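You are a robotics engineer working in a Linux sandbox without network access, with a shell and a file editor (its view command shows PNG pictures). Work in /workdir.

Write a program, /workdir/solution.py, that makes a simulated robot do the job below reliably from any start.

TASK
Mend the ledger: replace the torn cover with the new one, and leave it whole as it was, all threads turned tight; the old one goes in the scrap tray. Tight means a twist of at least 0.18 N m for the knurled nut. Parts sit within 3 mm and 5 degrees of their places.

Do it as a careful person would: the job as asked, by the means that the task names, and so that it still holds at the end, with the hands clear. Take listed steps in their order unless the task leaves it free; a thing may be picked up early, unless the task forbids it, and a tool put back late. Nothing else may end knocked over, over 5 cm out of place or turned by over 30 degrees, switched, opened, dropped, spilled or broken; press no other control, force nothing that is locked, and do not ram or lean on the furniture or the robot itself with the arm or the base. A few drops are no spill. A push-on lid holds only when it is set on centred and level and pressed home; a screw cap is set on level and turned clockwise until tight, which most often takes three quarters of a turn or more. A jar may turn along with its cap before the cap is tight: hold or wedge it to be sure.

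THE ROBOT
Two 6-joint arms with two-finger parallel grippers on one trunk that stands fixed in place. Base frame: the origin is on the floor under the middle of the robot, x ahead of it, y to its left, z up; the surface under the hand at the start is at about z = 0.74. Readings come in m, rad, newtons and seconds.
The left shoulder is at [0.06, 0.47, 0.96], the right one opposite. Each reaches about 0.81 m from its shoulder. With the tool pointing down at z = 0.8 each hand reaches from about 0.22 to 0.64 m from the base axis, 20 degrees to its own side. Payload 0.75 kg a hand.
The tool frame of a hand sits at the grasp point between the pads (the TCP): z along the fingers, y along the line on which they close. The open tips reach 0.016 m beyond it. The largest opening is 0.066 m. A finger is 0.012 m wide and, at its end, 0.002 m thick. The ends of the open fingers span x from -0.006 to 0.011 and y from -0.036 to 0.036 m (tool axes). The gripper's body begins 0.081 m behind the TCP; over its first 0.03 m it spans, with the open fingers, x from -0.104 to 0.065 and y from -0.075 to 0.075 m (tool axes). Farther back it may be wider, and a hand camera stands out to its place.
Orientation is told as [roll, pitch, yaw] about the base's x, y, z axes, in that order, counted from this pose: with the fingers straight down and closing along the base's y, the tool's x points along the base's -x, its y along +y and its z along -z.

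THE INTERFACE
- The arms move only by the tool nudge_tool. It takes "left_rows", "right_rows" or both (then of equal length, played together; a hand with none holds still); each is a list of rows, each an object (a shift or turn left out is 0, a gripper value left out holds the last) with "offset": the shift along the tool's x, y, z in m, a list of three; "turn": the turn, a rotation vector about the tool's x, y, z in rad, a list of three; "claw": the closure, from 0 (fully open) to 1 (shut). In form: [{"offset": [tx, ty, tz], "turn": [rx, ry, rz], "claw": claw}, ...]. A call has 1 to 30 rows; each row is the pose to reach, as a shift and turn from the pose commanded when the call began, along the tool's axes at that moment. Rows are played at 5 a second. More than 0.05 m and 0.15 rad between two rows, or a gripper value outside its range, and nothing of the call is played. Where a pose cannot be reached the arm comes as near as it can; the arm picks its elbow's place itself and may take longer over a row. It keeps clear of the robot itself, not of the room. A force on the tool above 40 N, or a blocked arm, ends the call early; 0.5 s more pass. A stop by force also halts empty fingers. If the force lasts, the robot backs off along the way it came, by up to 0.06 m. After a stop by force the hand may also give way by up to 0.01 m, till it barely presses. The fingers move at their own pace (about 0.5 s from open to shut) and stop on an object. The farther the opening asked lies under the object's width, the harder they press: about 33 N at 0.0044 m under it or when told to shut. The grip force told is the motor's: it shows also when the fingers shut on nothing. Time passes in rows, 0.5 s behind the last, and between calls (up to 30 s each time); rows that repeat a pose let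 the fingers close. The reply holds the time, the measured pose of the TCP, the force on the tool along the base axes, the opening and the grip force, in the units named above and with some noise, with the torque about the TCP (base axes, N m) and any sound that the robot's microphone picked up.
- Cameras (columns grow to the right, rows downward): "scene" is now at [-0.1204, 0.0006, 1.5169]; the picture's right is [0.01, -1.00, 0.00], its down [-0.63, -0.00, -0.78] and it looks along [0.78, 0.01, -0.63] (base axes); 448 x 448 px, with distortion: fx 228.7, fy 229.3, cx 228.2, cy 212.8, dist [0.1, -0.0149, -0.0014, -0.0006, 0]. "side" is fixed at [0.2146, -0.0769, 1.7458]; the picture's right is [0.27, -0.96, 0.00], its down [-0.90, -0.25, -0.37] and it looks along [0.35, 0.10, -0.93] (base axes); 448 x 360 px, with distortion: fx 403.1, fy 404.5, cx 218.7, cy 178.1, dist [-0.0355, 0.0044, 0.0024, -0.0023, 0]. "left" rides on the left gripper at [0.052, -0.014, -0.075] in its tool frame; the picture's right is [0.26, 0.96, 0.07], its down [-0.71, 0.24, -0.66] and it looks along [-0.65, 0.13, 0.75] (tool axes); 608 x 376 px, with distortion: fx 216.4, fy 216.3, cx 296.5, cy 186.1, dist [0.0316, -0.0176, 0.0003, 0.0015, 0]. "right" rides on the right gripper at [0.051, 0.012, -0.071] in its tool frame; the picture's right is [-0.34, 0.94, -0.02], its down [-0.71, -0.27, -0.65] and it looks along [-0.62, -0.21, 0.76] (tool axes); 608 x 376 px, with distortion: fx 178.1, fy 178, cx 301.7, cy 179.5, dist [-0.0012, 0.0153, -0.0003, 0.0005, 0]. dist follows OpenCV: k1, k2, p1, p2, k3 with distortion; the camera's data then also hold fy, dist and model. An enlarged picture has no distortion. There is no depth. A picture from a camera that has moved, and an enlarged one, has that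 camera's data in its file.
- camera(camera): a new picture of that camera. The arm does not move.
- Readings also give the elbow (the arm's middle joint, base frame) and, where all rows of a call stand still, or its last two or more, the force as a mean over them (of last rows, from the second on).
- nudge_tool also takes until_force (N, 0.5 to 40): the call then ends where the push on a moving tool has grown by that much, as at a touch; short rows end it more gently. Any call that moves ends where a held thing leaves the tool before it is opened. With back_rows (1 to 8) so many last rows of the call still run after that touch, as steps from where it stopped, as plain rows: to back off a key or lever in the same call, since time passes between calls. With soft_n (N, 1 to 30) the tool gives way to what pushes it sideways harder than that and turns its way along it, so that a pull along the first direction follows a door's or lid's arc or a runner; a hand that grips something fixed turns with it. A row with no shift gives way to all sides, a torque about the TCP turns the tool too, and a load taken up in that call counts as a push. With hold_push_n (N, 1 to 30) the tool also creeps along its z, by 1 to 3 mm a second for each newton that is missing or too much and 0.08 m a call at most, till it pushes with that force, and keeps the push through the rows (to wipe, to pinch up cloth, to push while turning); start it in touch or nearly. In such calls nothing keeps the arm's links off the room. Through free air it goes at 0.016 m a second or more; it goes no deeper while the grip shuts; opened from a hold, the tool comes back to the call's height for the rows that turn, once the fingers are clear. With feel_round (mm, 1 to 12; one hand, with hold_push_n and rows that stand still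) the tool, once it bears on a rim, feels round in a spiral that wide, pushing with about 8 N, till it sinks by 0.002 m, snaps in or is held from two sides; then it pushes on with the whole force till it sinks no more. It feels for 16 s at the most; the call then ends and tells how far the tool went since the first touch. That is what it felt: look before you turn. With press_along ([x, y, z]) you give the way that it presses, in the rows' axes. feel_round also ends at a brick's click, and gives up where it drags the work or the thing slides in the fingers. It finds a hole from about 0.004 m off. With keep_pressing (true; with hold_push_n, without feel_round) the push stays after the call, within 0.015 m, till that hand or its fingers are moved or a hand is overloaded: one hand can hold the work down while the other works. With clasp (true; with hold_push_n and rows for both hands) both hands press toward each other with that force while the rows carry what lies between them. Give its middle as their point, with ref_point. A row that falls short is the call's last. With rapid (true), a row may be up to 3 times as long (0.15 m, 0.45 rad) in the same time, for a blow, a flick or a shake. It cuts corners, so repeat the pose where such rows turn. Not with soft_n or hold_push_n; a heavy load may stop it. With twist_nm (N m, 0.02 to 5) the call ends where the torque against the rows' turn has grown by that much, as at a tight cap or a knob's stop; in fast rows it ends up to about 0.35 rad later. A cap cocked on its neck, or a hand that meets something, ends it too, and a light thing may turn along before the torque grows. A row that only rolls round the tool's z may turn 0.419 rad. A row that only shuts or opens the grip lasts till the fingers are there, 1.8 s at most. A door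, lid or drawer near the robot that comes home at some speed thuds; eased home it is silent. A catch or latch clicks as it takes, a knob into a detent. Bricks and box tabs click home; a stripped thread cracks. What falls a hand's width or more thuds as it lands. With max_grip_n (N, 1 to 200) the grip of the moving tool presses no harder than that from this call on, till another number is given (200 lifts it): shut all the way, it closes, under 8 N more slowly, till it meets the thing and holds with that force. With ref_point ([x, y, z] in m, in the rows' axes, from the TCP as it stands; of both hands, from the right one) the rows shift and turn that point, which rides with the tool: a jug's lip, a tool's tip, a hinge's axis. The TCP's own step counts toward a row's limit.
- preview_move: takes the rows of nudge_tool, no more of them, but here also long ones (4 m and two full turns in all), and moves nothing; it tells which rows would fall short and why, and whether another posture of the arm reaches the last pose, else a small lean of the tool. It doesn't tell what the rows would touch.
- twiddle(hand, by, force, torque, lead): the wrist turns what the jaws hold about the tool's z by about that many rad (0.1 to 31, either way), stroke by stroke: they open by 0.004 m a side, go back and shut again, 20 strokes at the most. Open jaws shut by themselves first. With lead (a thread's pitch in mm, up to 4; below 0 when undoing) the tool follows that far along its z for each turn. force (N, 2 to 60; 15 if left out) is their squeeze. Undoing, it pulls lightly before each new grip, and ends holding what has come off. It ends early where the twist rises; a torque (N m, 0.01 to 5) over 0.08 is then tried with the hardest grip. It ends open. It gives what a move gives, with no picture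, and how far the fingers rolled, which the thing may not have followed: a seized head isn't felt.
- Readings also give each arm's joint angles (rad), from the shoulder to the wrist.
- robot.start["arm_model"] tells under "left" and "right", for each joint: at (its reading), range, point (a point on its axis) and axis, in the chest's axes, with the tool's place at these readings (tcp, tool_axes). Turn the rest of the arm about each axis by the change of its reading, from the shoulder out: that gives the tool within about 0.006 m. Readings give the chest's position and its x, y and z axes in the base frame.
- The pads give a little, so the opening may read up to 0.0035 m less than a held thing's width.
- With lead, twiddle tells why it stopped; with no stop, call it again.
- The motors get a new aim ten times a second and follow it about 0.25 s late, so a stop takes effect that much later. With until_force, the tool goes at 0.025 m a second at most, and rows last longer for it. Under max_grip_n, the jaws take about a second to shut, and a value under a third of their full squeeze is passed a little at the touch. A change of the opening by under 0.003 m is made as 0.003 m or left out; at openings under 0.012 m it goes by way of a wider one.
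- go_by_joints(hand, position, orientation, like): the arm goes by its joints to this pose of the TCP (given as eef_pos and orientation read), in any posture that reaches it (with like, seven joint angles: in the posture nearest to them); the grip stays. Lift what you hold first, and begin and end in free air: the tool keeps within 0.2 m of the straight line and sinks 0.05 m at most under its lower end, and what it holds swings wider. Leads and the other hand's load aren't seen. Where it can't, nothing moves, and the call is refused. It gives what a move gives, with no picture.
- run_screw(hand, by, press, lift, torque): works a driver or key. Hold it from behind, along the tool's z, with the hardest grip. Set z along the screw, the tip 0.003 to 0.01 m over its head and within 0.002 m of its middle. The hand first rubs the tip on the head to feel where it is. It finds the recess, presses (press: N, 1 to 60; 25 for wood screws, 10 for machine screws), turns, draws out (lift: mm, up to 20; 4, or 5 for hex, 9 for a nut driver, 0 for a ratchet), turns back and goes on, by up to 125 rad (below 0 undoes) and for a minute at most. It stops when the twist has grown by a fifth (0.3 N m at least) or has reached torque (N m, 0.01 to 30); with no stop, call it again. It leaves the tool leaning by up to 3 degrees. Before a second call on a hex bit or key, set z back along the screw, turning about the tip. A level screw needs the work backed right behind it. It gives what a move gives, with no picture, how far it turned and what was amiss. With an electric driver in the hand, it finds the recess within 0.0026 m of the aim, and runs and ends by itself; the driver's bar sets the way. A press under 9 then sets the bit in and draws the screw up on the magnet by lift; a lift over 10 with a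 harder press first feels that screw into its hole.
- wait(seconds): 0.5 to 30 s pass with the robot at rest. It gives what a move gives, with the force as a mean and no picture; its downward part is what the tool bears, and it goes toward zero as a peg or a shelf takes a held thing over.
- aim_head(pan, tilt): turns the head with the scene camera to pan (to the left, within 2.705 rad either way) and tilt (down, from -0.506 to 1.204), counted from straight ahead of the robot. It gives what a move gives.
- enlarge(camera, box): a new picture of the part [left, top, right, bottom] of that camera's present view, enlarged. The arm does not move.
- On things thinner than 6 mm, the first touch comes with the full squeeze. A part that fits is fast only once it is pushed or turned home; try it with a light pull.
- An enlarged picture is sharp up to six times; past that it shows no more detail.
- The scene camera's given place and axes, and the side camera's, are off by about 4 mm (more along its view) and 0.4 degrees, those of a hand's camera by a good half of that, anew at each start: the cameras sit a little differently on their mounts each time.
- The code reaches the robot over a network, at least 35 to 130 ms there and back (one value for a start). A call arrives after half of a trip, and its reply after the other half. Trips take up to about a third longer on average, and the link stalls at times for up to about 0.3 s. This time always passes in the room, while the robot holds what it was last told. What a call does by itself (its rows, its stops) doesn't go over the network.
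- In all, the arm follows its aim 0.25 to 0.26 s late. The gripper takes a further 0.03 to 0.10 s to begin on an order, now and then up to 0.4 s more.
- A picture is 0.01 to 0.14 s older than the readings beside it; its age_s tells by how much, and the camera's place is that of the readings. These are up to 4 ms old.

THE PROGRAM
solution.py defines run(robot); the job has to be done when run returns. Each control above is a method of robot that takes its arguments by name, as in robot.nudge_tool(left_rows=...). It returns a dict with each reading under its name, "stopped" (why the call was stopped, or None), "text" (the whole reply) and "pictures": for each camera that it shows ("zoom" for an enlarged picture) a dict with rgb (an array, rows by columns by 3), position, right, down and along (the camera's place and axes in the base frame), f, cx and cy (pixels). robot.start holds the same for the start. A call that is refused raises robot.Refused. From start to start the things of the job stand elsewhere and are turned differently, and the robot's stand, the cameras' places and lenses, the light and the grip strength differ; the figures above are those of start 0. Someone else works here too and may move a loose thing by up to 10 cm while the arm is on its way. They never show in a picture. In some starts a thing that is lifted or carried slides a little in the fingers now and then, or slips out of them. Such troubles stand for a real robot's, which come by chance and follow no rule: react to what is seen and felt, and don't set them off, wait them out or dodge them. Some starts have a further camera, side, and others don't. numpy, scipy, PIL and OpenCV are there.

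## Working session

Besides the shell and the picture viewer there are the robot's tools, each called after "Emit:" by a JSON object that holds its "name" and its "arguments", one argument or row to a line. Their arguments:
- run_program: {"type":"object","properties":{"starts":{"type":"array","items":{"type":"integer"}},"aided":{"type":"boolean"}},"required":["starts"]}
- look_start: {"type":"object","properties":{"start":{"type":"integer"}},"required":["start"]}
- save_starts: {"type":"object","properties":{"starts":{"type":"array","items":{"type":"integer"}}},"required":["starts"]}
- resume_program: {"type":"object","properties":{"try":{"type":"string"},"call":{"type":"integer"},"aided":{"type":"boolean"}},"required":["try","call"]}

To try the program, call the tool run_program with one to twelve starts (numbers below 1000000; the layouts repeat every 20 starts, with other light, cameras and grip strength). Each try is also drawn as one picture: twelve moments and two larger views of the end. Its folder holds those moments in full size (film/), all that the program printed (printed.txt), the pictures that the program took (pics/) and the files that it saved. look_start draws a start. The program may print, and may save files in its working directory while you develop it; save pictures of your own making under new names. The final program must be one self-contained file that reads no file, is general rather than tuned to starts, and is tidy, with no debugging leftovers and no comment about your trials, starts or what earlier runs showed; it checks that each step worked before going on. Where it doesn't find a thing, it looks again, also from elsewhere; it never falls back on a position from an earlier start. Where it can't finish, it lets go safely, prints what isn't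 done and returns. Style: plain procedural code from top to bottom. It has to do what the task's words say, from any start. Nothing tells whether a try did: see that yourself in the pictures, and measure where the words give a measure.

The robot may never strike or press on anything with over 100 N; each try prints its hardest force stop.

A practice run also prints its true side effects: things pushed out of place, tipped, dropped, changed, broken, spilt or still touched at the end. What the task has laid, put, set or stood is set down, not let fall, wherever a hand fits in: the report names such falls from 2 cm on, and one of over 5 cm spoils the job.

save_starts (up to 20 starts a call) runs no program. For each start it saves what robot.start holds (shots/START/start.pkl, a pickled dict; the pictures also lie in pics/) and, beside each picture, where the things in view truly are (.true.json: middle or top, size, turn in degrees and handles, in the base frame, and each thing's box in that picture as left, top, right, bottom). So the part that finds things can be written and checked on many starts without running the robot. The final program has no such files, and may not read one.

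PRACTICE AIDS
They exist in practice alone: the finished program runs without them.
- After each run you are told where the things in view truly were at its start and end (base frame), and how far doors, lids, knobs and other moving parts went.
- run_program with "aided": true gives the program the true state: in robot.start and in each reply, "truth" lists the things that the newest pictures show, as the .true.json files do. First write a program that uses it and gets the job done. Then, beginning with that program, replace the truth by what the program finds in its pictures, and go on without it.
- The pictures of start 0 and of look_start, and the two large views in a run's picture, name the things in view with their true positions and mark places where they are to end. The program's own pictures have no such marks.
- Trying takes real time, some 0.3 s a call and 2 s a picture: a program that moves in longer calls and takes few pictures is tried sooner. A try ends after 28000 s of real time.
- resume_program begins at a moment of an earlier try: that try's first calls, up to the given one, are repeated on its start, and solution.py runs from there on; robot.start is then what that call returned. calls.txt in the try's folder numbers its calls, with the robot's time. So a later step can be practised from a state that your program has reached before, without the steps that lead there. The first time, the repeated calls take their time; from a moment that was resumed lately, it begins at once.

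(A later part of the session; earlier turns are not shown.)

Emit:
{"name": "run_program", "arguments": {
  "starts": [90,91,92,93,94,95,96,97,98,99],
  "aided": false
}}

```text
start 90: the program ran to its end; ended at 1331 s after 987 calls; force stops 0; side effects: none; picture: runs/053_start90/film.png
truly, at the start (base frame, m): back board middle [0.497, -0.111, 0.767], turned -98.0 degrees; page section middle [0.497, -0.112, 0.748], turned -98.0 degrees; page section middle [0.497, -0.112, 0.757], turned -98.0 degrees; page section middle [0.497, -0.112, 0.765], turned -98.0 degrees; new cover middle [0.476, -0.186, 0.744], turned -111.0 degrees; knurled nut middle [0.429, -0.163, 0.793], turned 135.0 degrees; knurled nut middle [0.548, -0.179, 0.794], turned 121.0 degrees; torn cover middle [0.497, -0.111, 0.777], turned -98.0 degrees; scrap tray top [0.547, 0.135, 0.74], turned 172.0 degrees; scrap tray middle [0.547, 0.135, 0.755], turned 172.0 degrees; partition middle [0.619, -0.55, 0.82], turned -87.0 degrees; partition middle [0.666, -0.547, 0.82], turned -87.0 degrees
truly, at the end (base frame, m): back board middle [0.497, -0.11, 0.763], turned -98.0 degrees; page section middle [0.497, -0.111, 0.744], turned -98.0 degrees; page section middle [0.497, -0.111, 0.753], turned -98.0 degrees; page section middle [0.498, -0.111, 0.761], turned -98.0 degrees; new cover middle [0.497, -0.111, 0.773], turned -98.0 degrees; knurled nut middle [0.43, -0.162, 0.788], turned -8.0 degrees; knurled nut middle [0.548, -0.179, 0.788], turned 155.0 degrees; torn cover middle [0.541, 0.141, 0.748], turned -8.0 degrees; scrap tray top [0.547, 0.135, 0.74], turned 172.0 degrees; guide card middle [0.357, 0.678, 0.79], turned -87.0 degrees; guide card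 middle [0.355, 0.714, 0.79], turned -87.0 degrees; guide card middle [0.353, 0.751, 0.79], turned -87.0 degrees; grooved shelf middle [0.464, -0.637, 0.755], turned -87.0 degrees; guide card middle [0.351, 0.788, 0.79], turned -87.0 degrees; partition middle [0.619, -0.55, 0.82], turned -87.0 degrees; guide stand middle [0.35, 0.789, 0.749], turned -87.0 degrees
Setback: the first nut isn't where it should be
Setback: the right hand was stopped: stopped in row 8 (right hand): the held thing left the tool; the commanded pose is now the measured one

start 91: the program ran to its end; ended at 1353 s after 907 calls; force stops 0; side effects: none; picture: runs/053_start91/film.png
truly, at the start (base frame, m): back board middle [0.452, 0.029, 0.775], turned -85.0 degrees; page section middle [0.452, 0.027, 0.754], turned -85.0 degrees; page section middle [0.452, 0.027, 0.764], turned -85.0 degrees; new cover middle [0.461, -0.142, 0.754], turned -85.0 degrees; knurled nut middle [0.392, -0.043, 0.805], turned 179.0 degrees; knurled nut middle [0.523, -0.032, 0.803], turned -85.0 degrees; torn cover middle [0.452, 0.029, 0.787], turned -85.0 degrees; scrap tray top [0.553, 0.345, 0.75], turned -81.0 degrees; scrap tray middle [0.553, 0.345, 0.764], turned -81.0 degrees
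truly, at the end (base frame, m): back board middle [0.453, 0.029, 0.775], turned -85.0 degrees; page section middle [0.452, 0.028, 0.754], turned -85.0 degrees; page section middle [0.452, 0.028, 0.764], turned -85.0 degrees; new cover middle [0.452, 0.028, 0.787], turned -85.0 degrees; knurled nut middle [0.393, -0.043, 0.803], turned -58.0 degrees; knurled nut middle [0.524, -0.031, 0.803], turned 22.0 degrees; torn cover middle [0.556, 0.331, 0.758], turned 100.0 degrees; scrap tray top [0.553, 0.345, 0.75], turned -81.0 degrees; guide card middle [0.407, 0.589, 0.795], turned -94.0 degrees; guide card middle [0.409, 0.622, 0.795], turned -94.0 degrees; guide card middle [0.412, 0.656, 0.795], turned -94.0 degrees; guide card middle [0.414, 0.69, 0.795], turned -94.0 degrees; guide card middle [0.417, 0.724, 0.795], turned -94.0 degrees; guide stand middle [0.414, 0.691, 0.758], turned -94.0 degrees; partition middle [0.542, -0.641, 0.828], turned -91.0 degrees; guide card middle [0.419, 0.757, 0.795], turned -94.0 degrees

start 92: the program ran to its end; ended at 1437 s after 1019 calls; force stops 0; side effects: none; picture: runs/053_start92/film.png
truly, at the start (base frame, m): back board middle [0.453, -0.012, 0.767], turned -103.0 degrees; page section middle [0.452, -0.013, 0.748], turned -103.0 degrees; page section middle [0.452, -0.013, 0.757], turned -103.0 degrees; page section middle [0.452, -0.013, 0.765], turned -103.0 degrees; new cover middle [0.408, -0.293, 0.748], turned -93.0 degrees; knurled nut middle [0.38, -0.057, 0.792], turned -103.0 degrees; knurled nut middle [0.497, -0.085, 0.793], turned -158.0 degrees; torn cover middle [0.453, -0.012, 0.777], turned -103.0 degrees; scrap tray top [0.511, 0.241, 0.744], turned -98.0 degrees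; scrap tray middle [0.511, 0.241, 0.759], turned -98.0 degrees
truly, at the end (base frame, m): back board middle [0.454, -0.014, 0.767], turned -103.0 degrees; page section middle [0.454, -0.015, 0.748], turned -103.0 degrees; page section middle [0.454, -0.015, 0.757], turned -103.0 degrees; page section middle [0.454, -0.015, 0.765], turned -103.0 degrees; new cover middle [0.454, -0.014, 0.777], turned -103.0 degrees; knurled nut middle [0.382, -0.059, 0.792], turned -71.0 degrees; knurled nut middle [0.499, -0.087, 0.792], turned -124.0 degrees; torn cover middle [0.513, 0.241, 0.752], turned 83.0 degrees; scrap tray top [0.511, 0.241, 0.744], turned -98.0 degrees; guide card middle [0.382, 0.578, 0.797], turned -93.0 degrees; guide card middle [0.384, 0.617, 0.797], turned -93.0 degrees; guide card middle [0.386, 0.656, 0.797], turned -93.0 degrees; guide card middle [0.388, 0.695, 0.797], turned -93.0 degrees; guide card middle [0.39, 0.734, 0.797], turned -93.0 degrees; partition middle [0.513, -0.668, 0.823], turned -93.0 degrees; guide stand middle [0.388, 0.695, 0.754], turned -93.0 degrees
Setback: the right hand was stopped: stopped in row 8 (right hand): the held thing left the tool; the commanded pose is now the measured one

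start 93: the program ran to its end; ended at 1159 s after 848 calls; force stops 0; side effects: none; picture: runs/053_start93/film.png
truly, at the start (base frame, m): back board middle [0.421, -0.034, 0.772], turned -76.0 degrees; page section middle [0.422, -0.035, 0.752], turned -76.0 degrees; page section middle [0.422, -0.035, 0.761], turned -76.0 degrees; page section middle [0.422, -0.035, 0.77], turned -76.0 degrees; new cover middle [0.56, -0.306, 0.752], turned -76.0 degrees; knurled nut middle [0.376, -0.11, 0.798], turned -76.0 degrees; knurled nut middle [0.497, -0.081, 0.799], turned 78.0 degrees; torn cover middle [0.421, -0.034, 0.783], turned -76.0 degrees; scrap tray top [0.407, 0.254, 0.747], turned -88.0 degrees; scrap tray middle [0.407, 0.254, 0.76], turned -88.0 degrees; leaflet middle [0.73, 0.048, 0.873], turned -87.0 degrees
truly, at the end (base frame, m): back board middle [0.424, -0.037, 0.772], turned -76.0 degrees; page section middle [0.424, -0.038, 0.752], turned -76.0 degrees; page section middle [0.424, -0.038, 0.761], turned -76.0 degrees; page section middle [0.424, -0.038, 0.77], turned -76.0 degrees; new cover middle [0.424, -0.037, 0.783], turned -76.0 degrees; knurled nut middle [0.379, -0.113, 0.798], turned 176.0 degrees; knurled nut middle [0.5, -0.084, 0.798], turned -52.0 degrees; torn cover middle [0.409, 0.25, 0.755], turned 92.0 degrees; scrap tray top [0.407, 0.253, 0.747], turned -88.0 degrees; guide card middle [0.289, 0.517, 0.793], turned -115.0 degrees; guide card middle [0.304, 0.547, 0.793], turned -115.0 degrees; guide card middle [0.318, 0.577, 0.793], turned -115.0 degrees; guide card middle [0.332, 0.607, 0.793], turned -115.0 degrees; guide card middle [0.346, 0.638, 0.793], turned -115.0 degrees;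 guide stand middle [0.332, 0.608, 0.756], turned -115.0 degrees; guide card middle [0.36, 0.668, 0.793], turned -115.0 degrees

start 94: the program ran to its end; ended at 1280 s after 923 calls; force stops 0; side effects: none; picture: runs/053_start94/film.png
truly, at the start (base frame, m): back board middle [0.423, -0.015, 0.779], turned -103.0 degrees; page section middle [0.423, -0.016, 0.76], turned -103.0 degrees; page section middle [0.423, -0.016, 0.769], turned -103.0 degrees; page section middle [0.423, -0.016, 0.777], turned -103.0 degrees; new cover middle [0.457, -0.093, 0.756], turned -92.0 degrees; knurled nut middle [0.353, -0.059, 0.805], turned 12.0 degrees; knurled nut middle [0.466, -0.086, 0.803], turned -103.0 degrees; torn cover middle [0.423, -0.015, 0.789], turned -103.0 degrees; scrap tray top [0.554, 0.24, 0.753], turned -112.0 degrees; scrap tray middle [0.554, 0.24, 0.767], turned -112.0 degrees
truly, at the end (base frame, m): back board middle [0.408, -0.033, 0.775], turned -111.0 degrees; page section middle [0.407, -0.033, 0.757], turned -111.0 degrees; page section middle [0.407, -0.033, 0.765], turned -111.0 degrees; page section middle [0.407, -0.033, 0.774], turned -111.0 degrees; new cover middle [0.409, -0.032, 0.785], turned -111.0 degrees; knurled nut middle [0.333, -0.067, 0.8], turned 98.0 degrees; knurled nut middle [0.441, -0.108, 0.8], turned -34.0 degrees; torn cover middle [0.551, 0.234, 0.76], turned 68.0 degrees; scrap tray top [0.554, 0.24, 0.753], turned -112.0 degrees; grooved shelf middle [0.423, -0.646, 0.769], turned -95.0 degrees; guide card middle [0.502, 0.645, 0.802], turned -94.0 degrees; guide card middle [0.505, 0.681, 0.802], turned -94.0 degrees; guide card middle [0.508, 0.717, 0.802], turned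 -94.0 degrees; partition middle [0.597, -0.613, 0.832], turned -94.0 degrees; guide card middle [0.511, 0.753, 0.802], turned -94.0 degrees; guide card middle [0.513, 0.789, 0.802], turned -94.0 degrees

start 95: the program ran to its end; ended at 1347 s after 923 calls; force stops 0; side effects: none; picture: runs/053_start95/film.png
truly, at the start (base frame, m): back board middle [0.466, -0.163, 0.76], turned -142.0 degrees; page section middle [0.465, -0.165, 0.741], turned -142.0 degrees; page section middle [0.465, -0.165, 0.75], turned -142.0 degrees; page section middle [0.465, -0.164, 0.758], turned -142.0 degrees; new cover middle [0.445, -0.294, 0.738], turned -104.0 degrees; knurled nut middle [0.383, -0.154, 0.785], turned 51.0 degrees; knurled nut middle [0.456, -0.246, 0.786], turned -142.0 degrees; torn cover middle [0.467, -0.163, 0.77], turned -142.0 degrees; scrap tray top [0.525, 0.177, 0.735], turned -102.0 degrees; partition middle [0.531, -0.655, 0.814], turned -96.0 degrees; scrap tray middle [0.525, 0.177, 0.748], turned -102.0 degrees; partition middle [0.577, -0.661, 0.814], turned -96.0 degrees
truly, at the end (base frame, m): back board middle [0.452, -0.167, 0.757], turned -145.0 degrees; page section middle [0.452, -0.167, 0.738], turned -145.0 degrees; page section middle [0.451, -0.167, 0.747], turned -145.0 degrees; page section middle [0.451, -0.167, 0.755], turned -145.0 degrees; new cover middle [0.453, -0.167, 0.767], turned -145.0 degrees; knurled nut middle [0.369, -0.154, 0.782], turned -47.0 degrees; knurled nut middle [0.437, -0.25, 0.782], turned 118.0 degrees; torn cover middle [0.522, 0.18, 0.742], turned -103.0 degrees; scrap tray top [0.525, 0.177, 0.735], turned -102.0 degrees; guide card middle [0.464, 0.609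, 0.781], turned -96.0 degrees; guide card middle [0.468, 0.643, 0.781], turned -96.0 degrees; guide card middle [0.471, 0.677, 0.781], turned -96.0 degrees; partition middle [0.531, -0.655, 0.814], turned -96.0 degrees; grooved shelf middle [0.363, -0.714, 0.75], turned -96.0 degrees; guide card middle [0.475, 0.711, 0.781], turned -96.0 degrees; partition middle [0.577, -0.661, 0.814], turned -96.0 degrees

start 96: the program ran to its end; ended at 1358 s after 951 calls; force stops 0; side effects: none; picture: runs/053_start96/film.png
truly, at the start (base frame, m): back board middle [0.449, -0.043, 0.778], turned -105.0 degrees; page section middle [0.449, -0.045, 0.757], turned -105.0 degrees; page section middle [0.449, -0.045, 0.767], turned -105.0 degrees; page section middle [0.449, -0.045, 0.776], turned -105.0 degrees; new cover middle [0.456, -0.226, 0.754], turned -84.0 degrees; knurled nut middle [0.368, -0.09, 0.807], turned -105.0 degrees; knurled nut middle [0.495, -0.124, 0.808], turned 59.0 degrees; torn cover middle [0.449, -0.043, 0.789], turned -105.0 degrees; scrap tray top [0.449, 0.289, 0.75], turned -98.0 degrees; scrap tray middle [0.449, 0.289, 0.764], turned -98.0 degrees
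truly, at the end (base frame, m): back board middle [0.451, -0.046, 0.776], turned -105.0 degrees; page section middle [0.451, -0.047, 0.755], turned -105.0 degrees; page section middle [0.451, -0.047, 0.764], turned -105.0 degrees; page section middle [0.451, -0.047, 0.774], turned -105.0 degrees; new cover middle [0.451, -0.047, 0.787], turned -105.0 degrees; knurled nut middle [0.37, -0.094, 0.804], turned -166.0 degrees; knurled nut middle [0.497, -0.128, 0.804], turned -70.0 degrees; torn cover middle [0.451, 0.283, 0.759], turned 83.0 degrees; scrap tray top [0.449, 0.289, 0.75], turned -98.0 degrees; guide card middle [0.336, 0.541, 0.8], turned -63.0 degrees; guide card middle [0.319, 0.574, 0.8], turned -63.0 degrees; guide card middle [0.352, 0.509, 0.8], turned -63.0 degrees; guide card middle [0.303, 0.607, 0.8], turned -63.0 degrees; guide card middle [0.286, 0.64, 0.8], turned -63.0 degrees; guide card middle [0.269, 0.673, 0.8], turned -63.0 degrees; guide stand middle [0.302, 0.608, 0.759], turned -63.0 degrees
Setback: the right hand was stopped: stopped in row 7 (right hand): the held thing left the tool; the commanded pose is now the measured one
Setback: the right hand was stopped: stopped in row 20 (right hand): the held thing left the tool; the commanded pose is now the measured one
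Setback: the left hand was stopped: stopped in row 1 (right hand): the held thing left the tool; the commanded pose is now the measured one

start 97: the program ran to its end; ended at 1157 s after 842 calls; force stops 0; side effects: none; picture: runs/053_start97/film.png
truly, at the start (base frame, m): back board middle [0.515, -0.082, 0.765], turned -97.0 degrees; page section middle [0.515, -0.084, 0.746], turned -97.0 degrees; page section middle [0.515, -0.084, 0.755], turned -97.0 degrees; page section middle [0.515, -0.084, 0.764], turned -97.0 degrees; new cover middle [0.612, -0.277, 0.745], turned -67.0 degrees; knurled nut middle [0.445, -0.137, 0.793], turned -38.0 degrees; knurled nut middle [0.569, -0.153, 0.792], turned -97.0 degrees; torn cover middle [0.515, -0.082, 0.776], turned -97.0 degrees; scrap tray top [0.518, 0.233, 0.741], turned -61.0 degrees; scrap tray middle [0.518, 0.233, 0.755], turned -61.0 degrees
truly, at the end (base frame, m): back board middle [0.516, -0.085, 0.765], turned -98.0 degrees; page section middle [0.515, -0.085, 0.746], turned -98.0 degrees; page section middle [0.515, -0.085, 0.755], turned -98.0 degrees; page section middle [0.515, -0.085, 0.764], turned -98.0 degrees; new cover middle [0.516, -0.084, 0.776], turned -97.0 degrees; knurled nut middle [0.446, -0.139, 0.792], turned -14.0 degrees; knurled nut middle [0.569, -0.156, 0.792], turned -72.0 degrees; torn cover middle [0.523, 0.221, 0.749], turned 119.0 degrees; scrap tray top [0.518, 0.233, 0.741], turned -61.0 degrees; guide card middle [0.424, 0.595, 0.787], turned -90.0 degrees; guide card middle [0.424, 0.629, 0.787], turned -90.0 degrees; guide card middle [0.424, 0.662, 0.787], turned -90.0 degrees; guide card middle [0.424, 0.696, 0.787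], turned -90.0 degrees; guide card middle [0.424, 0.73, 0.787], turned -90.0 degrees; guide stand middle [0.424, 0.697, 0.749], turned -90.0 degrees; guide card middle [0.424, 0.764, 0.787], turned -90.0 degrees

start 98: the program ran to its end; ended at 1312 s after 947 calls; force stops 0; side effects: none; picture: runs/053_start98/film.png
truly, at the start (base frame, m): back board middle [0.478, -0.204, 0.763], turned -116.0 degrees; page section middle [0.477, -0.206, 0.744], turned -116.0 degrees; page section middle [0.477, -0.205, 0.753], turned -116.0 degrees; page section middle [0.477, -0.205, 0.762], turned -116.0 degrees; new cover middle [0.51, -0.333, 0.74], turned -120.0 degrees; knurled nut middle [0.395, -0.233, 0.792], turned -116.0 degrees; knurled nut middle [0.507, -0.286, 0.793], turned 131.0 degrees; torn cover middle [0.478, -0.203, 0.774], turned -116.0 degrees; scrap tray top [0.465, 0.159, 0.736], turned -119.0 degrees; scrap tray middle [0.465, 0.159, 0.749], turned -119.0 degrees
truly, at the end (base frame, m): back board middle [0.456, -0.21, 0.76], turned -123.0 degrees; page section middle [0.456, -0.212, 0.74], turned -122.0 degrees; page section middle [0.456, -0.212, 0.749], turned -122.0 degrees; page section middle [0.456, -0.212, 0.758], turned -122.0 degrees; new cover middle [0.457, -0.211, 0.771], turned -123.0 degrees; knurled nut middle [0.37, -0.23, 0.786], turned 151.0 degrees; knurled nut middle [0.475, -0.296, 0.786], turned 52.0 degrees; torn cover middle [0.46, 0.154, 0.744], turned 60.0 degrees; scrap tray top [0.465, 0.159, 0.736], turned -119.0 degrees; guide card middle [0.402, 0.512, 0.787], turned -96.0 degrees; guide card middle [0.406, 0.549, 0.787], turned -96.0 degrees; guide card middle [0.409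, 0.586, 0.787], turned -96.0 degrees; guide card middle [0.413, 0.624, 0.787], turned -96.0 degrees; guide card middle [0.416, 0.661, 0.787], turned -96.0 degrees; guide stand middle [0.413, 0.625, 0.745], turned -96.0 degrees; guide card middle [0.42, 0.698, 0.787], turned -96.0 degrees
Setback: the right hand was stopped: stopped in row 8 (right hand): the held thing left the tool; the commanded pose is now the measured one

start 99: the program ran to its end; ended at 1119 s after 816 calls; force stops 0; side effects: none; picture: runs/053_start99/film.png
truly, at the start (base frame, m): back board middle [0.423, 0.062, 0.772], turned -93.0 degrees; page section middle [0.423, 0.061, 0.752], turned -93.0 degrees; page section middle [0.423, 0.061, 0.761], turned -93.0 degrees; page section middle [0.423, 0.061, 0.77], turned -93.0 degrees; new cover middle [0.58, -0.249, 0.752], turned -83.0 degrees; knurled nut middle [0.358, 0.004, 0.8], turned 123.0 degrees; knurled nut middle [0.481, -0.004, 0.799], turned -169.0 degrees; torn cover middle [0.423, 0.062, 0.783], turned -93.0 degrees; scrap tray top [0.481, 0.324, 0.748], turned -84.0 degrees; scrap tray middle [0.481, 0.324, 0.76], turned -84.0 degrees; guide card middle [0.464, 0.591, 0.8], turned -102.0 degrees
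truly, at the end (base frame, m): back board middle [0.422, 0.059, 0.772], turned -93.0 degrees; page section middle [0.421, 0.057, 0.752], turned -93.0 degrees; page section middle [0.421, 0.057, 0.761], turned -93.0 degrees; page section middle [0.421, 0.058, 0.77], turned -94.0 degrees; new cover middle [0.423, 0.059, 0.783], turned -93.0 degrees; knurled nut middle [0.357, 0.0, 0.798], turned -113.0 degrees; knurled nut middle [0.48, -0.007, 0.798], turned -137.0 degrees; torn cover middle [0.477, 0.314, 0.756], turned 95.0 degrees; scrap tray top [0.481, 0.324, 0.748], turned -84.0 degrees; guide card middle [0.464, 0.591, 0.8], turned -102.0 degrees; guide card middle [0.472, 0.628, 0.8], turned -102.0 degrees; partition middle [0.534, -0.617, 0.827], turned -95.0 degrees; guide card middle [0.48, 0.665, 0.8], turned -102.0 degrees; grooved shelf middle [0.356, -0.696, 0.765], turned -107.0 degrees; guide card middle [0.488, 0.702, 0.8], turned -102.0 degrees; partition middle [0.58, -0.621, 0.827], turned -95.0 degrees
Setback: the right hand was stopped: stopped in row 9 (right hand): the held thing left the tool; the commanded pose is now the measured one
```

View /workdir/runs/053_start96/film.png

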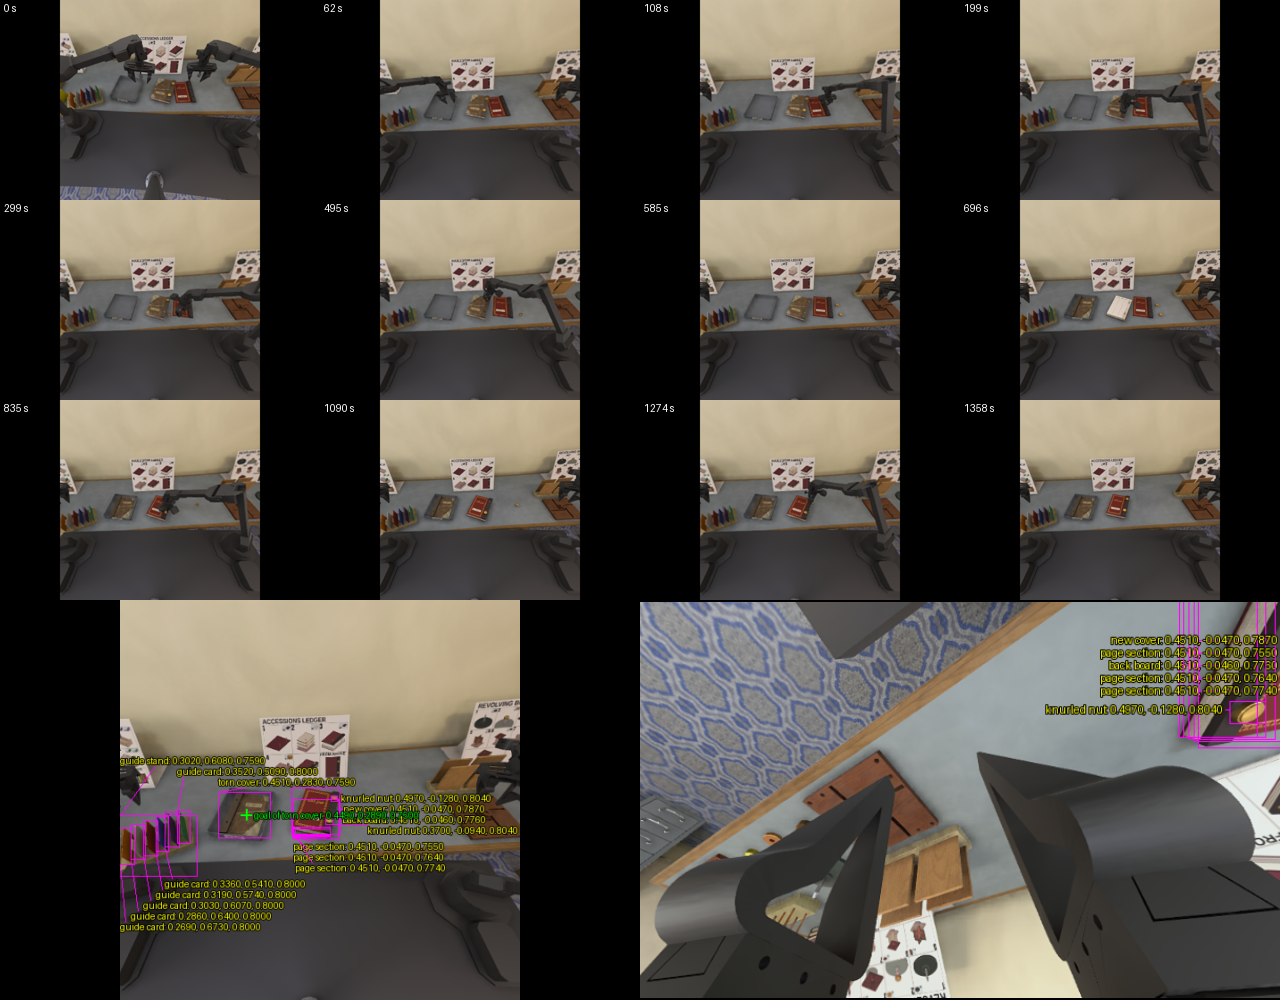

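```bash
cd /workdir/runs; ls 053_start96; ls 053_start96/film; for d in 053_*; do echo "== $d"; cat $d/printed.txt; done; head -20 053_start96/calls.txt
```

```text
calls.txt
film
film.png
pics
printed.txt
solution.py
00_0s.png
01_62s.png
02_108s.png
03_199s.png
04_299s.png
05_495s.png
06_585s.png
07_696s.png
08_835s.png
09_1090s.png
10_1274s.png
11_1358s.png
== 053_start90
Setback: the first nut isn't where it should be
Setback: the right hand was stopped: stopped in row 8 (right hand): the held thing left the tool; the commanded pose is now the measured one
== 053_start91
== 053_start92
Setback: the right hand was stopped: stopped in row 8 (right hand): the held thing left the tool; the commanded pose is now the measured one
== 053_start93
== 053_start94
== 053_start95
== 053_start96
Setback: the right hand was stopped: stopped in row 7 (right hand): the held thing left the tool; the commanded pose is now the measured one
Setback: the right hand was stopped: stopped in row 20 (right hand): the held thing left the tool; the commanded pose is now the measured one
Setback: the left hand was stopped: stopped in row 1 (right hand): the held thing left the tool; the commanded pose is now the measured one
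== 053_start97
== 053_start98
Setback: the right hand was stopped: stopped in row 8 (right hand): the held thing left the tool; the commanded pose is now the measured one
== 053_start99
Setback: the right hand was stopped: stopped in row 9 (right hand): the held thing left the tool; the commanded pose is now the measured one
1 2.2 s go_by_joints
2 4.0 s go_by_joints
3 5.2 s aim_head
4 5.3 s camera
5 5.5 s enlarge
6 5.7 s enlarge
7 8.4 s enlarge
8 10.8 s enlarge
9 13.3 s go_by_joints
10 14.4 s wait
11 14.5 s camera
12 16.3 s go_by_joints
13 17.4 s wait
14 17.6 s camera
15 19.1 s go_by_joints
16 20.2 s wait
17 20.4 s camera
18 21.8 s go_by_joints
19 22.9 s wait
20 23.0 s camera
```

Emit:
{"name": "run_program", "arguments": {
  "starts": [200,201,202,203,204,205,206,207,208,209],
  "aided": false
}}

```text
start 200: the program ran to its end; ended at 1547 s after 1129 calls; force stops 0; side effects: none; picture: runs/054_start200/film.png
truly, at the start (base frame, m): back board middle [0.547, -0.125, 0.772], turned -79.0 degrees; page section middle [0.547, -0.127, 0.751], turned -79.0 degrees; page section middle [0.547, -0.127, 0.76], turned -79.0 degrees; page section middle [0.547, -0.126, 0.77], turned -79.0 degrees; new cover middle [0.577, -0.276, 0.748], turned -85.0 degrees; knurled nut middle [0.495, -0.201, 0.801], turned -79.0 degrees; knurled nut middle [0.623, -0.177, 0.802], turned -144.0 degrees; torn cover middle [0.547, -0.125, 0.783], turned -79.0 degrees; scrap tray top [0.544, 0.266, 0.743], turned -95.0 degrees; scrap tray middle [0.544, 0.266, 0.756], turned -95.0 degrees
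truly, at the end (base frame, m): back board middle [0.549, -0.127, 0.769], turned -79.0 degrees; page section middle [0.549, -0.129, 0.749], turned -79.0 degrees; page section middle [0.549, -0.129, 0.758], turned -79.0 degrees; page section middle [0.55, -0.128, 0.767], turned -79.0 degrees; new cover middle [0.548, -0.126, 0.781], turned -79.0 degrees; knurled nut middle [0.498, -0.204, 0.797], turned 154.0 degrees; knurled nut middle [0.625, -0.179, 0.797], turned 91.0 degrees; torn cover middle [0.544, 0.253, 0.752], turned 86.0 degrees; scrap tray top [0.544, 0.266, 0.743], turned -95.0 degrees; guide card middle [0.465, 0.54, 0.795], turned -90.0 degrees; guide card middle [0.465, 0.577, 0.795], turned -90.0 degrees; guide card middle [0.465, 0.615, 0.795], turned -90.0 degrees; guide card middle [0.465, 0.652, 0.795], turned -90.0 degrees; guide card middle [0.465, 0.69, 0.795], turned -90.0 degrees; guide stand middle [0.465, 0.654, 0.753], turned -90.0 degrees; guide card middle [0.465, 0.727, 0.795], turned -90.0 degrees
Setback: the right hand was stopped: stopped in row 4 (right hand): the held thing left the tool; the commanded pose is now the measured one
Setback: the right hand was stopped: stopped in row 9 (right hand): the held thing left the tool; the commanded pose is now the measured one
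Setback: the right hand was stopped: stopped in row 4 (right hand): the held thing left the tool; the commanded pose is now the measured one
Setback: the right hand was stopped: stopped in row 11 (right hand): the held thing left the tool; the commanded pose is now the measured one
Setback: the right hand was stopped: stopped in row 11 (right hand): the held thing left the tool; the commanded pose is now the measured one

start 201: the program ran to its end; ended at 1776 s after 1257 calls; force stops 0; side effects: none; picture: runs/054_start201/film.png
truly, at the start (base frame, m): back board middle [0.448, -0.148, 0.781], turned -113.0 degrees; page section middle [0.448, -0.15, 0.76], turned -113.0 degrees; page section middle [0.448, -0.15, 0.77], turned -113.0 degrees; page section middle [0.448, -0.149, 0.779], turned -113.0 degrees; new cover middle [0.499, -0.337, 0.757], turned -84.0 degrees; knurled nut middle [0.361, -0.184, 0.812], turned -163.0 degrees; knurled nut middle [0.483, -0.236, 0.813], turned 130.0 degrees; torn cover middle [0.448, -0.148, 0.793], turned -113.0 degrees; scrap tray top [0.491, 0.244, 0.752], turned -102.0 degrees; scrap tray middle [0.491, 0.244, 0.766], turned -102.0 degrees; partition middle [0.477, -0.712, 0.831], turned -96.0 degrees; partition middle [0.523, -0.718, 0.831], turned -96.0 degrees
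truly, at the end (base frame, m): back board middle [0.438, -0.164, 0.779], turned -113.0 degrees; page section middle [0.437, -0.165, 0.758], turned -113.0 degrees; page section middle [0.437, -0.165, 0.767], turned -113.0 degrees; page section middle [0.438, -0.165, 0.777], turned -113.0 degrees; new cover middle [0.438, -0.164, 0.79], turned -113.0 degrees; knurled nut middle [0.35, -0.2, 0.807], turned 155.0 degrees; knurled nut middle [0.473, -0.252, 0.807], turned 47.0 degrees; torn cover middle [0.487, 0.236, 0.761], turned 78.0 degrees; scrap tray top [0.491, 0.244, 0.752], turned -102.0 degrees; guide card middle [0.426, 0.557, 0.798], turned -96.0 degrees; guide card middle [0.43, 0.591, 0.798], turned -96.0 degrees; guide card middle [0.433, 0.624, 0.798], turned -96.0 degrees; guide card middle [0.437, 0.657, 0.798], turned -96.0 degrees; guide card middle [0.441, 0.69, 0.798], turned -96.0 degrees; partition middle [0.477, -0.712, 0.831], turned -96.0 degrees; guide stand middle [0.437, 0.658, 0.761], turned -96.0 degrees
Setback: the right hand was stopped: stopped in row 2 (right hand): the held thing left the tool; the commanded pose is now the measured one
Setback: the right hand was stopped: stopped in row 6 (right hand): the held thing left the tool; the commanded pose is now the measured one
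Setback: the right hand was stopped: stopped in row 6 (right hand): the held thing left the tool; the commanded pose is now the measured one
Setback: the right hand was stopped: stopped in row 15 (right hand): the held thing left the tool; the commanded pose is now the measured one

start 202: the program ran to its end; ended at 1211 s after 871 calls; force stops 0; side effects: none; picture: runs/054_start202/film.png
truly, at the start (base frame, m): back board middle [0.519, -0.246, 0.779], turned -79.0 degrees; page section middle [0.519, -0.248, 0.759], turned -79.0 degrees; page section middle [0.519, -0.248, 0.769], turned -79.0 degrees; page section middle [0.519, -0.248, 0.778], turned -79.0 degrees; new cover middle [0.616, -0.31, 0.755], turned -102.0 degrees; knurled nut middle [0.469, -0.321, 0.806], turned -79.0 degrees; knurled nut middle [0.593, -0.297, 0.807], turned 30.0 degrees; torn cover middle [0.519, -0.246, 0.79], turned -79.0 degrees; scrap tray top [0.484, 0.165, 0.751], turned -66.0 degrees; scrap tray middle [0.484, 0.165, 0.765], turned -66.0 degrees; grooved shelf middle [0.45, -0.675, 0.767], turned -102.0 degrees; partition middle [0.626, -0.646, 0.831], turned -89.0 degrees; partition middle [0.673, -0.645, 0.831], turned -89.0 degrees
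truly, at the end (base frame, m): back board middle [0.519, -0.245, 0.775], turned -79.0 degrees; page section middle [0.52, -0.247, 0.755], turned -79.0 degrees; page section middle [0.52, -0.247, 0.764], turned -79.0 degrees; page section middle [0.52, -0.247, 0.774], turned -79.0 degrees; new cover middle [0.519, -0.246, 0.786], turned -79.0 degrees; knurled nut middle [0.47, -0.32, 0.802], turned -94.0 degrees; knurled nut middle [0.593, -0.296, 0.802], turned 23.0 degrees; torn cover middle [0.486, 0.154, 0.759], turned 115.0 degrees; scrap tray top [0.484, 0.165, 0.751], turned -66.0 degrees; guide card middle [0.405, 0.602, 0.796], turned -89.0 degrees; guide card middle [0.404, 0.636, 0.796], turned -89.0 degrees; guide card middle [0.403, 0.669, 0.796], turned -89.0 degrees; guide card middle [0.403, 0.702, 0.796], turned -89.0 degrees; guide card middle [0.402, 0.736, 0.796], turned -89.0 degrees; guide stand middle [0.403, 0.704, 0.759], turned -89.0 degrees; guide card middle [0.401, 0.769, 0.796], turned -89.0 degrees
Setback: the right hand was stopped: stopped in row 8 (right hand): the held thing left the tool; the commanded pose is now the measured one

start 203: the program ran to its end; ended at 1198 s after 869 calls; force stops 0; side effects: none; picture: runs/054_start203/film.png
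truly, at the start (base frame, m): back board middle [0.493, -0.123, 0.775], turned -76.0 degrees; page section middle [0.494, -0.125, 0.754], turned -76.0 degrees; page section middle [0.494, -0.125, 0.763], turned -76.0 degrees; page section middle [0.494, -0.125, 0.773], turned -76.0 degrees; new cover middle [0.497, -0.22, 0.749], turned -69.0 degrees; knurled nut middle [0.446, -0.203, 0.802], turned -76.0 degrees; knurled nut middle [0.573, -0.172, 0.802], turned -76.0 degrees; torn cover middle [0.493, -0.123, 0.786], turned -76.0 degrees; scrap tray top [0.462, 0.215, 0.745], turned -71.0 degrees; scrap tray middle [0.462, 0.215, 0.758], turned -71.0 degrees; partition middle [0.661, -0.637, 0.825], turned -84.0 degrees
truly, at the end (base frame, m): back board middle [0.496, -0.124, 0.771], turned -76.0 degrees; page section middle [0.496, -0.126, 0.75], turned -76.0 degrees; page section middle [0.496, -0.126, 0.759], turned -76.0 degrees; page section middle [0.496, -0.125, 0.769], turned -76.0 degrees; new cover middle [0.496, -0.124, 0.782], turned -76.0 degrees; knurled nut middle [0.448, -0.204, 0.798], turned 146.0 degrees; knurled nut middle [0.575, -0.173, 0.798], turned 147.0 degrees; torn cover middle [0.466, 0.204, 0.753], turned 109.0 degrees; scrap tray top [0.462, 0.215, 0.745], turned -71.0 degrees; guide card middle [0.332, 0.578, 0.794], turned -84.0 degrees; guide card middle [0.328, 0.613, 0.794], turned -84.0 degrees; guide card middle [0.324, 0.649, 0.794], turned -84.0 degrees; guide card middle [0.32, 0.684, 0.794], turned -84.0 degrees; guide card middle [0.316, 0.72, 0.794], turned -84.0 degrees; guide stand middle [0.32, 0.686, 0.754], turned -84.0 degrees; guide card middle [0.312, 0.756, 0.794], turned -84.0 degrees

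start 204: the program ran to its end; ended at 1275 s after 894 calls; force stops 0; side effects: none; picture: runs/054_start204/film.png
truly, at the start (base frame, m): back board middle [0.414, -0.066, 0.775], turned -82.0 degrees; page section middle [0.415, -0.067, 0.756], turned -82.0 degrees; page section middle [0.415, -0.067, 0.765], turned -82.0 degrees; page section middle [0.415, -0.067, 0.773], turned -82.0 degrees; new cover middle [0.452, -0.14, 0.751], turned -73.0 degrees; knurled nut middle [0.362, -0.135, 0.803], turned -74.0 degrees; knurled nut middle [0.483, -0.119, 0.803], turned -148.0 degrees; torn cover middle [0.414, -0.066, 0.786], turned -82.0 degrees; scrap tray top [0.434, 0.426, 0.748], turned -62.0 degrees; scrap tray middle [0.434, 0.426, 0.762], turned -62.0 degrees; leaflet middle [0.747, 0.131, 0.876], turned -86.0 degrees
truly, at the end (base frame, m): back board middle [0.419, -0.066, 0.771], turned -82.0 degrees; page section middle [0.419, -0.067, 0.752], turned -82.0 degrees; page section middle [0.419, -0.067, 0.761], turned -82.0 degrees; page section middle [0.42, -0.067, 0.77], turned -83.0 degrees; new cover middle [0.418, -0.066, 0.782], turned -82.0 degrees; knurled nut middle [0.366, -0.136, 0.797], turned 140.0 degrees; knurled nut middle [0.488, -0.12, 0.797], turned 72.0 degrees; torn cover middle [0.425, 0.41, 0.756], turned 118.0 degrees; scrap tray top [0.434, 0.426, 0.748], turned -62.0 degrees; guide card middle [0.32, 0.692, 0.795], turned -84.0 degrees; guide card middle [0.316, 0.726, 0.795], turned -84.0 degrees; scrap tray middle [0.434, 0.426, 0.762], turned -62.0 degrees; guide card middle [0.313, 0.761, 0.795], turned -84.0 degrees; grooved shelf middle [0.469, -0.602, 0.764], turned -82.0 degrees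; guide card middle [0.309, 0.795, 0.795], turned -84.0 degrees; guide stand middle [0.309, 0.797, 0.756], turned -84.0 degrees

start 205: the program ran to its end; ended at 1283 s after 892 calls; force stops 0; side effects: none; picture: runs/054_start205/film.png
truly, at the start (base frame, m): back board middle [0.462, -0.11, 0.765], turned -84.0 degrees; page section middle [0.462, -0.111, 0.744], turned -84.0 degrees; page section middle [0.462, -0.111, 0.754], turned -84.0 degrees; new cover middle [0.495, -0.151, 0.74], turned -89.0 degrees; knurled nut middle [0.405, -0.181, 0.794], turned 179.0 degrees; knurled nut middle [0.532, -0.168, 0.792], turned -84.0 degrees; torn cover middle [0.462, -0.11, 0.776], turned -84.0 degrees; scrap tray top [0.462, 0.22, 0.736], turned -72.0 degrees; scrap tray middle [0.462, 0.22, 0.75], turned -72.0 degrees
truly, at the end (base frame, m): back board middle [0.463, -0.111, 0.761], turned -84.0 degrees; page section middle [0.462, -0.113, 0.74], turned -84.0 degrees; page section middle [0.462, -0.113, 0.75], turned -84.0 degrees; page section middle [0.462, -0.113, 0.759], turned -84.0 degrees; new cover middle [0.462, -0.111, 0.772], turned -84.0 degrees; knurled nut middle [0.406, -0.182, 0.788], turned 124.0 degrees; knurled nut middle [0.533, -0.169, 0.788], turned -131.0 degrees; torn cover middle [0.465, 0.212, 0.744], turned 108.0 degrees; scrap tray top [0.462, 0.22, 0.736], turned -72.0 degrees; guide card middle [0.356, 0.624, 0.786], turned -84.0 degrees; guide card middle [0.352, 0.661, 0.786], turned -84.0 degrees; guide card middle [0.348, 0.698, 0.786], turned -84.0 degrees; guide card middle [0.345, 0.734, 0.786], turned -84.0 degrees; guide card middle [0.341, 0.771, 0.786], turned -84.0 degrees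; guide stand middle [0.345, 0.736, 0.745], turned -84.0 degrees; guide card middle [0.337, 0.808, 0.786], turned -84.0 degrees
Setback: the right hand was stopped: stopped in row 23 (right hand): the held thing left the tool; the commanded pose is now the measured one

start 206: the program ran to its end; ended at 1231 s after 835 calls; force stops 0; side effects: none; picture: runs/054_start206/film.png
truly, at the start (base frame, m): back board middle [0.437, -0.03, 0.778], turned -74.0 degrees; page section middle [0.438, -0.032, 0.758], turned -74.0 degrees; page section middle [0.438, -0.032, 0.767], turned -74.0 degrees; new cover middle [0.434, -0.175, 0.755], turned -75.0 degrees; knurled nut middle [0.395, -0.107, 0.807], turned -34.0 degrees; knurled nut middle [0.514, -0.073, 0.806], turned 74.0 degrees; torn cover middle [0.437, -0.029, 0.789], turned -74.0 degrees; scrap tray top [0.567, 0.321, 0.751], turned -100.0 degrees; scrap tray middle [0.567, 0.321, 0.764], turned -100.0 degrees
truly, at the end (base frame, m): back board middle [0.441, -0.031, 0.776], turned -74.0 degrees; page section middle [0.441, -0.032, 0.756], turned -74.0 degrees; page section middle [0.441, -0.032, 0.765], turned -74.0 degrees; page section middle [0.442, -0.032, 0.774], turned -74.0 degrees; new cover middle [0.44, -0.031, 0.786], turned -74.0 degrees; knurled nut middle [0.398, -0.109, 0.802], turned -91.0 degrees; knurled nut middle [0.518, -0.075, 0.802], turned -11.0 degrees; torn cover middle [0.568, 0.314, 0.759], turned 81.0 degrees; scrap tray top [0.567, 0.321, 0.751], turned -100.0 degrees; guide card middle [0.444, 0.644, 0.804], turned -95.0 degrees; guide card middle [0.448, 0.682, 0.804], turned -95.0 degrees; partition middle [0.528, -0.61, 0.829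], turned -95.0 degrees; grooved shelf middle [0.352, -0.701, 0.768], turned -102.0 degrees; guide card middle [0.451, 0.721, 0.804], turned -95.0 degrees; partition middle [0.572, -0.614, 0.829], turned -95.0 degrees; guide card middle [0.454, 0.759, 0.804], turned -95.0 degrees

start 207: the program ran to its end; ended at 1059 s after 768 calls; force stops 0; side effects: none; picture: runs/054_start207/film.png
truly, at the start (base frame, m): back board middle [0.436, -0.129, 0.759], turned -78.0 degrees; page section middle [0.437, -0.131, 0.739], turned -78.0 degrees; page section middle [0.437, -0.131, 0.748], turned -78.0 degrees; page section middle [0.437, -0.131, 0.757], turned -78.0 degrees; new cover middle [0.456, -0.306, 0.738], turned -81.0 degrees; knurled nut middle [0.387, -0.206, 0.787], turned -146.0 degrees; knurled nut middle [0.512, -0.179, 0.786], turned 20.0 degrees; torn cover middle [0.436, -0.129, 0.77], turned -78.0 degrees; scrap tray top [0.489, 0.216, 0.734], turned -89.0 degrees; scrap tray middle [0.489, 0.216, 0.746], turned -89.0 degrees
truly, at the end (base frame, m): back board middle [0.428, -0.137, 0.759], turned -83.0 degrees; page section middle [0.428, -0.138, 0.739], turned -83.0 degrees; page section middle [0.428, -0.138, 0.748], turned -83.0 degrees; page section middle [0.428, -0.138, 0.757], turned -83.0 degrees; new cover middle [0.427, -0.137, 0.77], turned -83.0 degrees; knurled nut middle [0.372, -0.209, 0.786], turned -173.0 degrees; knurled nut middle [0.499, -0.193, 0.786], turned 4.0 degrees; torn cover middle [0.489, 0.201, 0.742], turned 91.0 degrees; scrap tray top [0.489, 0.216, 0.734], turned -89.0 degrees; guide card middle [0.419, 0.542, 0.786], turned -93.0 degrees; guide card middle [0.416,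 0.504, 0.786], turned -93.0 degrees; guide card middle [0.414, 0.466, 0.786], turned -93.0 degrees; guide card middle [0.421, 0.579, 0.786], turned -93.0 degrees; guide card middle [0.423, 0.617, 0.786], turned -93.0 degrees; guide card middle [0.426, 0.655, 0.786], turned -93.0 degrees; guide stand middle [0.421, 0.579, 0.744], turned -93.0 degrees

start 208: the program ran to its end; ended at 1035 s after 749 calls; force stops 0; side effects: none; picture: runs/054_start208/film.png
truly, at the start (base frame, m): back board middle [0.427, -0.06, 0.763], turned -82.0 degrees; page section middle [0.428, -0.062, 0.743], turned -82.0 degrees; page section middle [0.428, -0.062, 0.752], turned -82.0 degrees; page section middle [0.428, -0.061, 0.761], turned -82.0 degrees; new cover middle [0.532, -0.136, 0.739], turned -73.0 degrees; knurled nut middle [0.372, -0.134, 0.793], turned -82.0 degrees; knurled nut middle [0.502, -0.115, 0.794], turned 54.0 degrees; torn cover middle [0.427, -0.059, 0.775], turned -82.0 degrees; scrap tray top [0.417, 0.276, 0.734], turned -77.0 degrees; scrap tray middle [0.417, 0.276, 0.746], turned -77.0 degrees; partition middle [0.573, -0.565, 0.812], turned -87.0 degrees; partition middle [0.618, -0.561, 0.812], turned -87.0 degrees
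truly, at the end (base frame, m): back board middle [0.43, -0.062, 0.76], turned -82.0 degrees; page section middle [0.43, -0.065, 0.739], turned -82.0 degrees; page section middle [0.43, -0.064, 0.748], turned -82.0 degrees; page section middle [0.43, -0.063, 0.758], turned -82.0 degrees; new cover middle [0.43, -0.062, 0.771], turned -82.0 degrees; knurled nut middle [0.374, -0.137, 0.787], turned 106.0 degrees; knurled nut middle [0.504, -0.119, 0.787], turned -127.0 degrees; torn cover middle [0.422, 0.264, 0.742], turned 105.0 degrees; scrap tray top [0.417, 0.276, 0.734], turned -77.0 degrees; guide card middle [0.305, 0.67, 0.783], turned -87.0 degrees; guide card middle [0.303, 0.706, 0.783], turned -87.0 degrees; guide card middle [0.301, 0.742, 0.783], turned -87.0 degrees; grooved shelf middle [0.416, -0.647, 0.751], turned -87.0 degrees; partition middle [0.573, -0.565, 0.812], turned -87.0 degrees; guide card middle [0.299, 0.777, 0.783], turned -87.0 degrees; guide stand middle [0.299, 0.779, 0.743], turned -87.0 degrees

start 209: the program ran to its end; ended at 1192 s after 872 calls; force stops 0; side effects: none; picture: runs/054_start209/film.png
truly, at the start (base frame, m): back board middle [0.47, -0.127, 0.763], turned -96.0 degrees; page section middle [0.47, -0.128, 0.744], turned -96.0 degrees; page section middle [0.47, -0.128, 0.753], turned -96.0 degrees; page section middle [0.47, -0.128, 0.761], turned -96.0 degrees; new cover middle [0.445, -0.33, 0.743], turned -79.0 degrees; knurled nut middle [0.403, -0.183, 0.789], turned -96.0 degrees; knurled nut middle [0.525, -0.195, 0.789], turned -96.0 degrees; torn cover middle [0.47, -0.127, 0.774], turned -96.0 degrees; scrap tray top [0.535, 0.224, 0.739], turned -70.0 degrees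; scrap tray middle [0.535, 0.224, 0.752], turned -70.0 degrees
truly, at the end (base frame, m): back board middle [0.46, -0.134, 0.763], turned -100.0 degrees; page section middle [0.46, -0.135, 0.744], turned -100.0 degrees; page section middle [0.46, -0.135, 0.753], turned -100.0 degrees; page section middle [0.46, -0.135, 0.761], turned -100.0 degrees; new cover middle [0.46, -0.134, 0.774], turned -100.0 degrees; knurled nut middle [0.389, -0.186, 0.789], turned 111.0 degrees; knurled nut middle [0.51, -0.206, 0.789], turned 125.0 degrees; torn cover middle [0.536, 0.223, 0.747], turned 111.0 degrees; scrap tray top [0.535, 0.224, 0.739], turned -70.0 degrees; guide card middle [0.412, 0.599, 0.793], turned -89.0 degrees; guide card middle [0.412, 0.638, 0.793], turned -89.0 degrees; guide card middle [0.411, 0.677, 0.793], turned -89.0 degrees; guide card middle [0.41, 0.716, 0.793], turned -89.0 degrees; guide card middle [0.409, 0.755, 0.793], turned -89.0 degrees; guide stand middle [0.41, 0.716, 0.749], turned -89.0 degrees; grooved shelf middle [0.45, -0.712, 0.754], turned -98.0 degrees
Setback: the right hand was stopped: stopped in row 12 (right hand): the held thing left the tool; the commanded pose is now the measured one
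Setback: the right hand was stopped: stopped in row 8 (right hand): the held thing left the tool; the commanded pose is now the measured one
Setback: the right hand was stopped: stopped in row 9 (right hand): the held thing left the tool; the commanded pose is now the measured one
```

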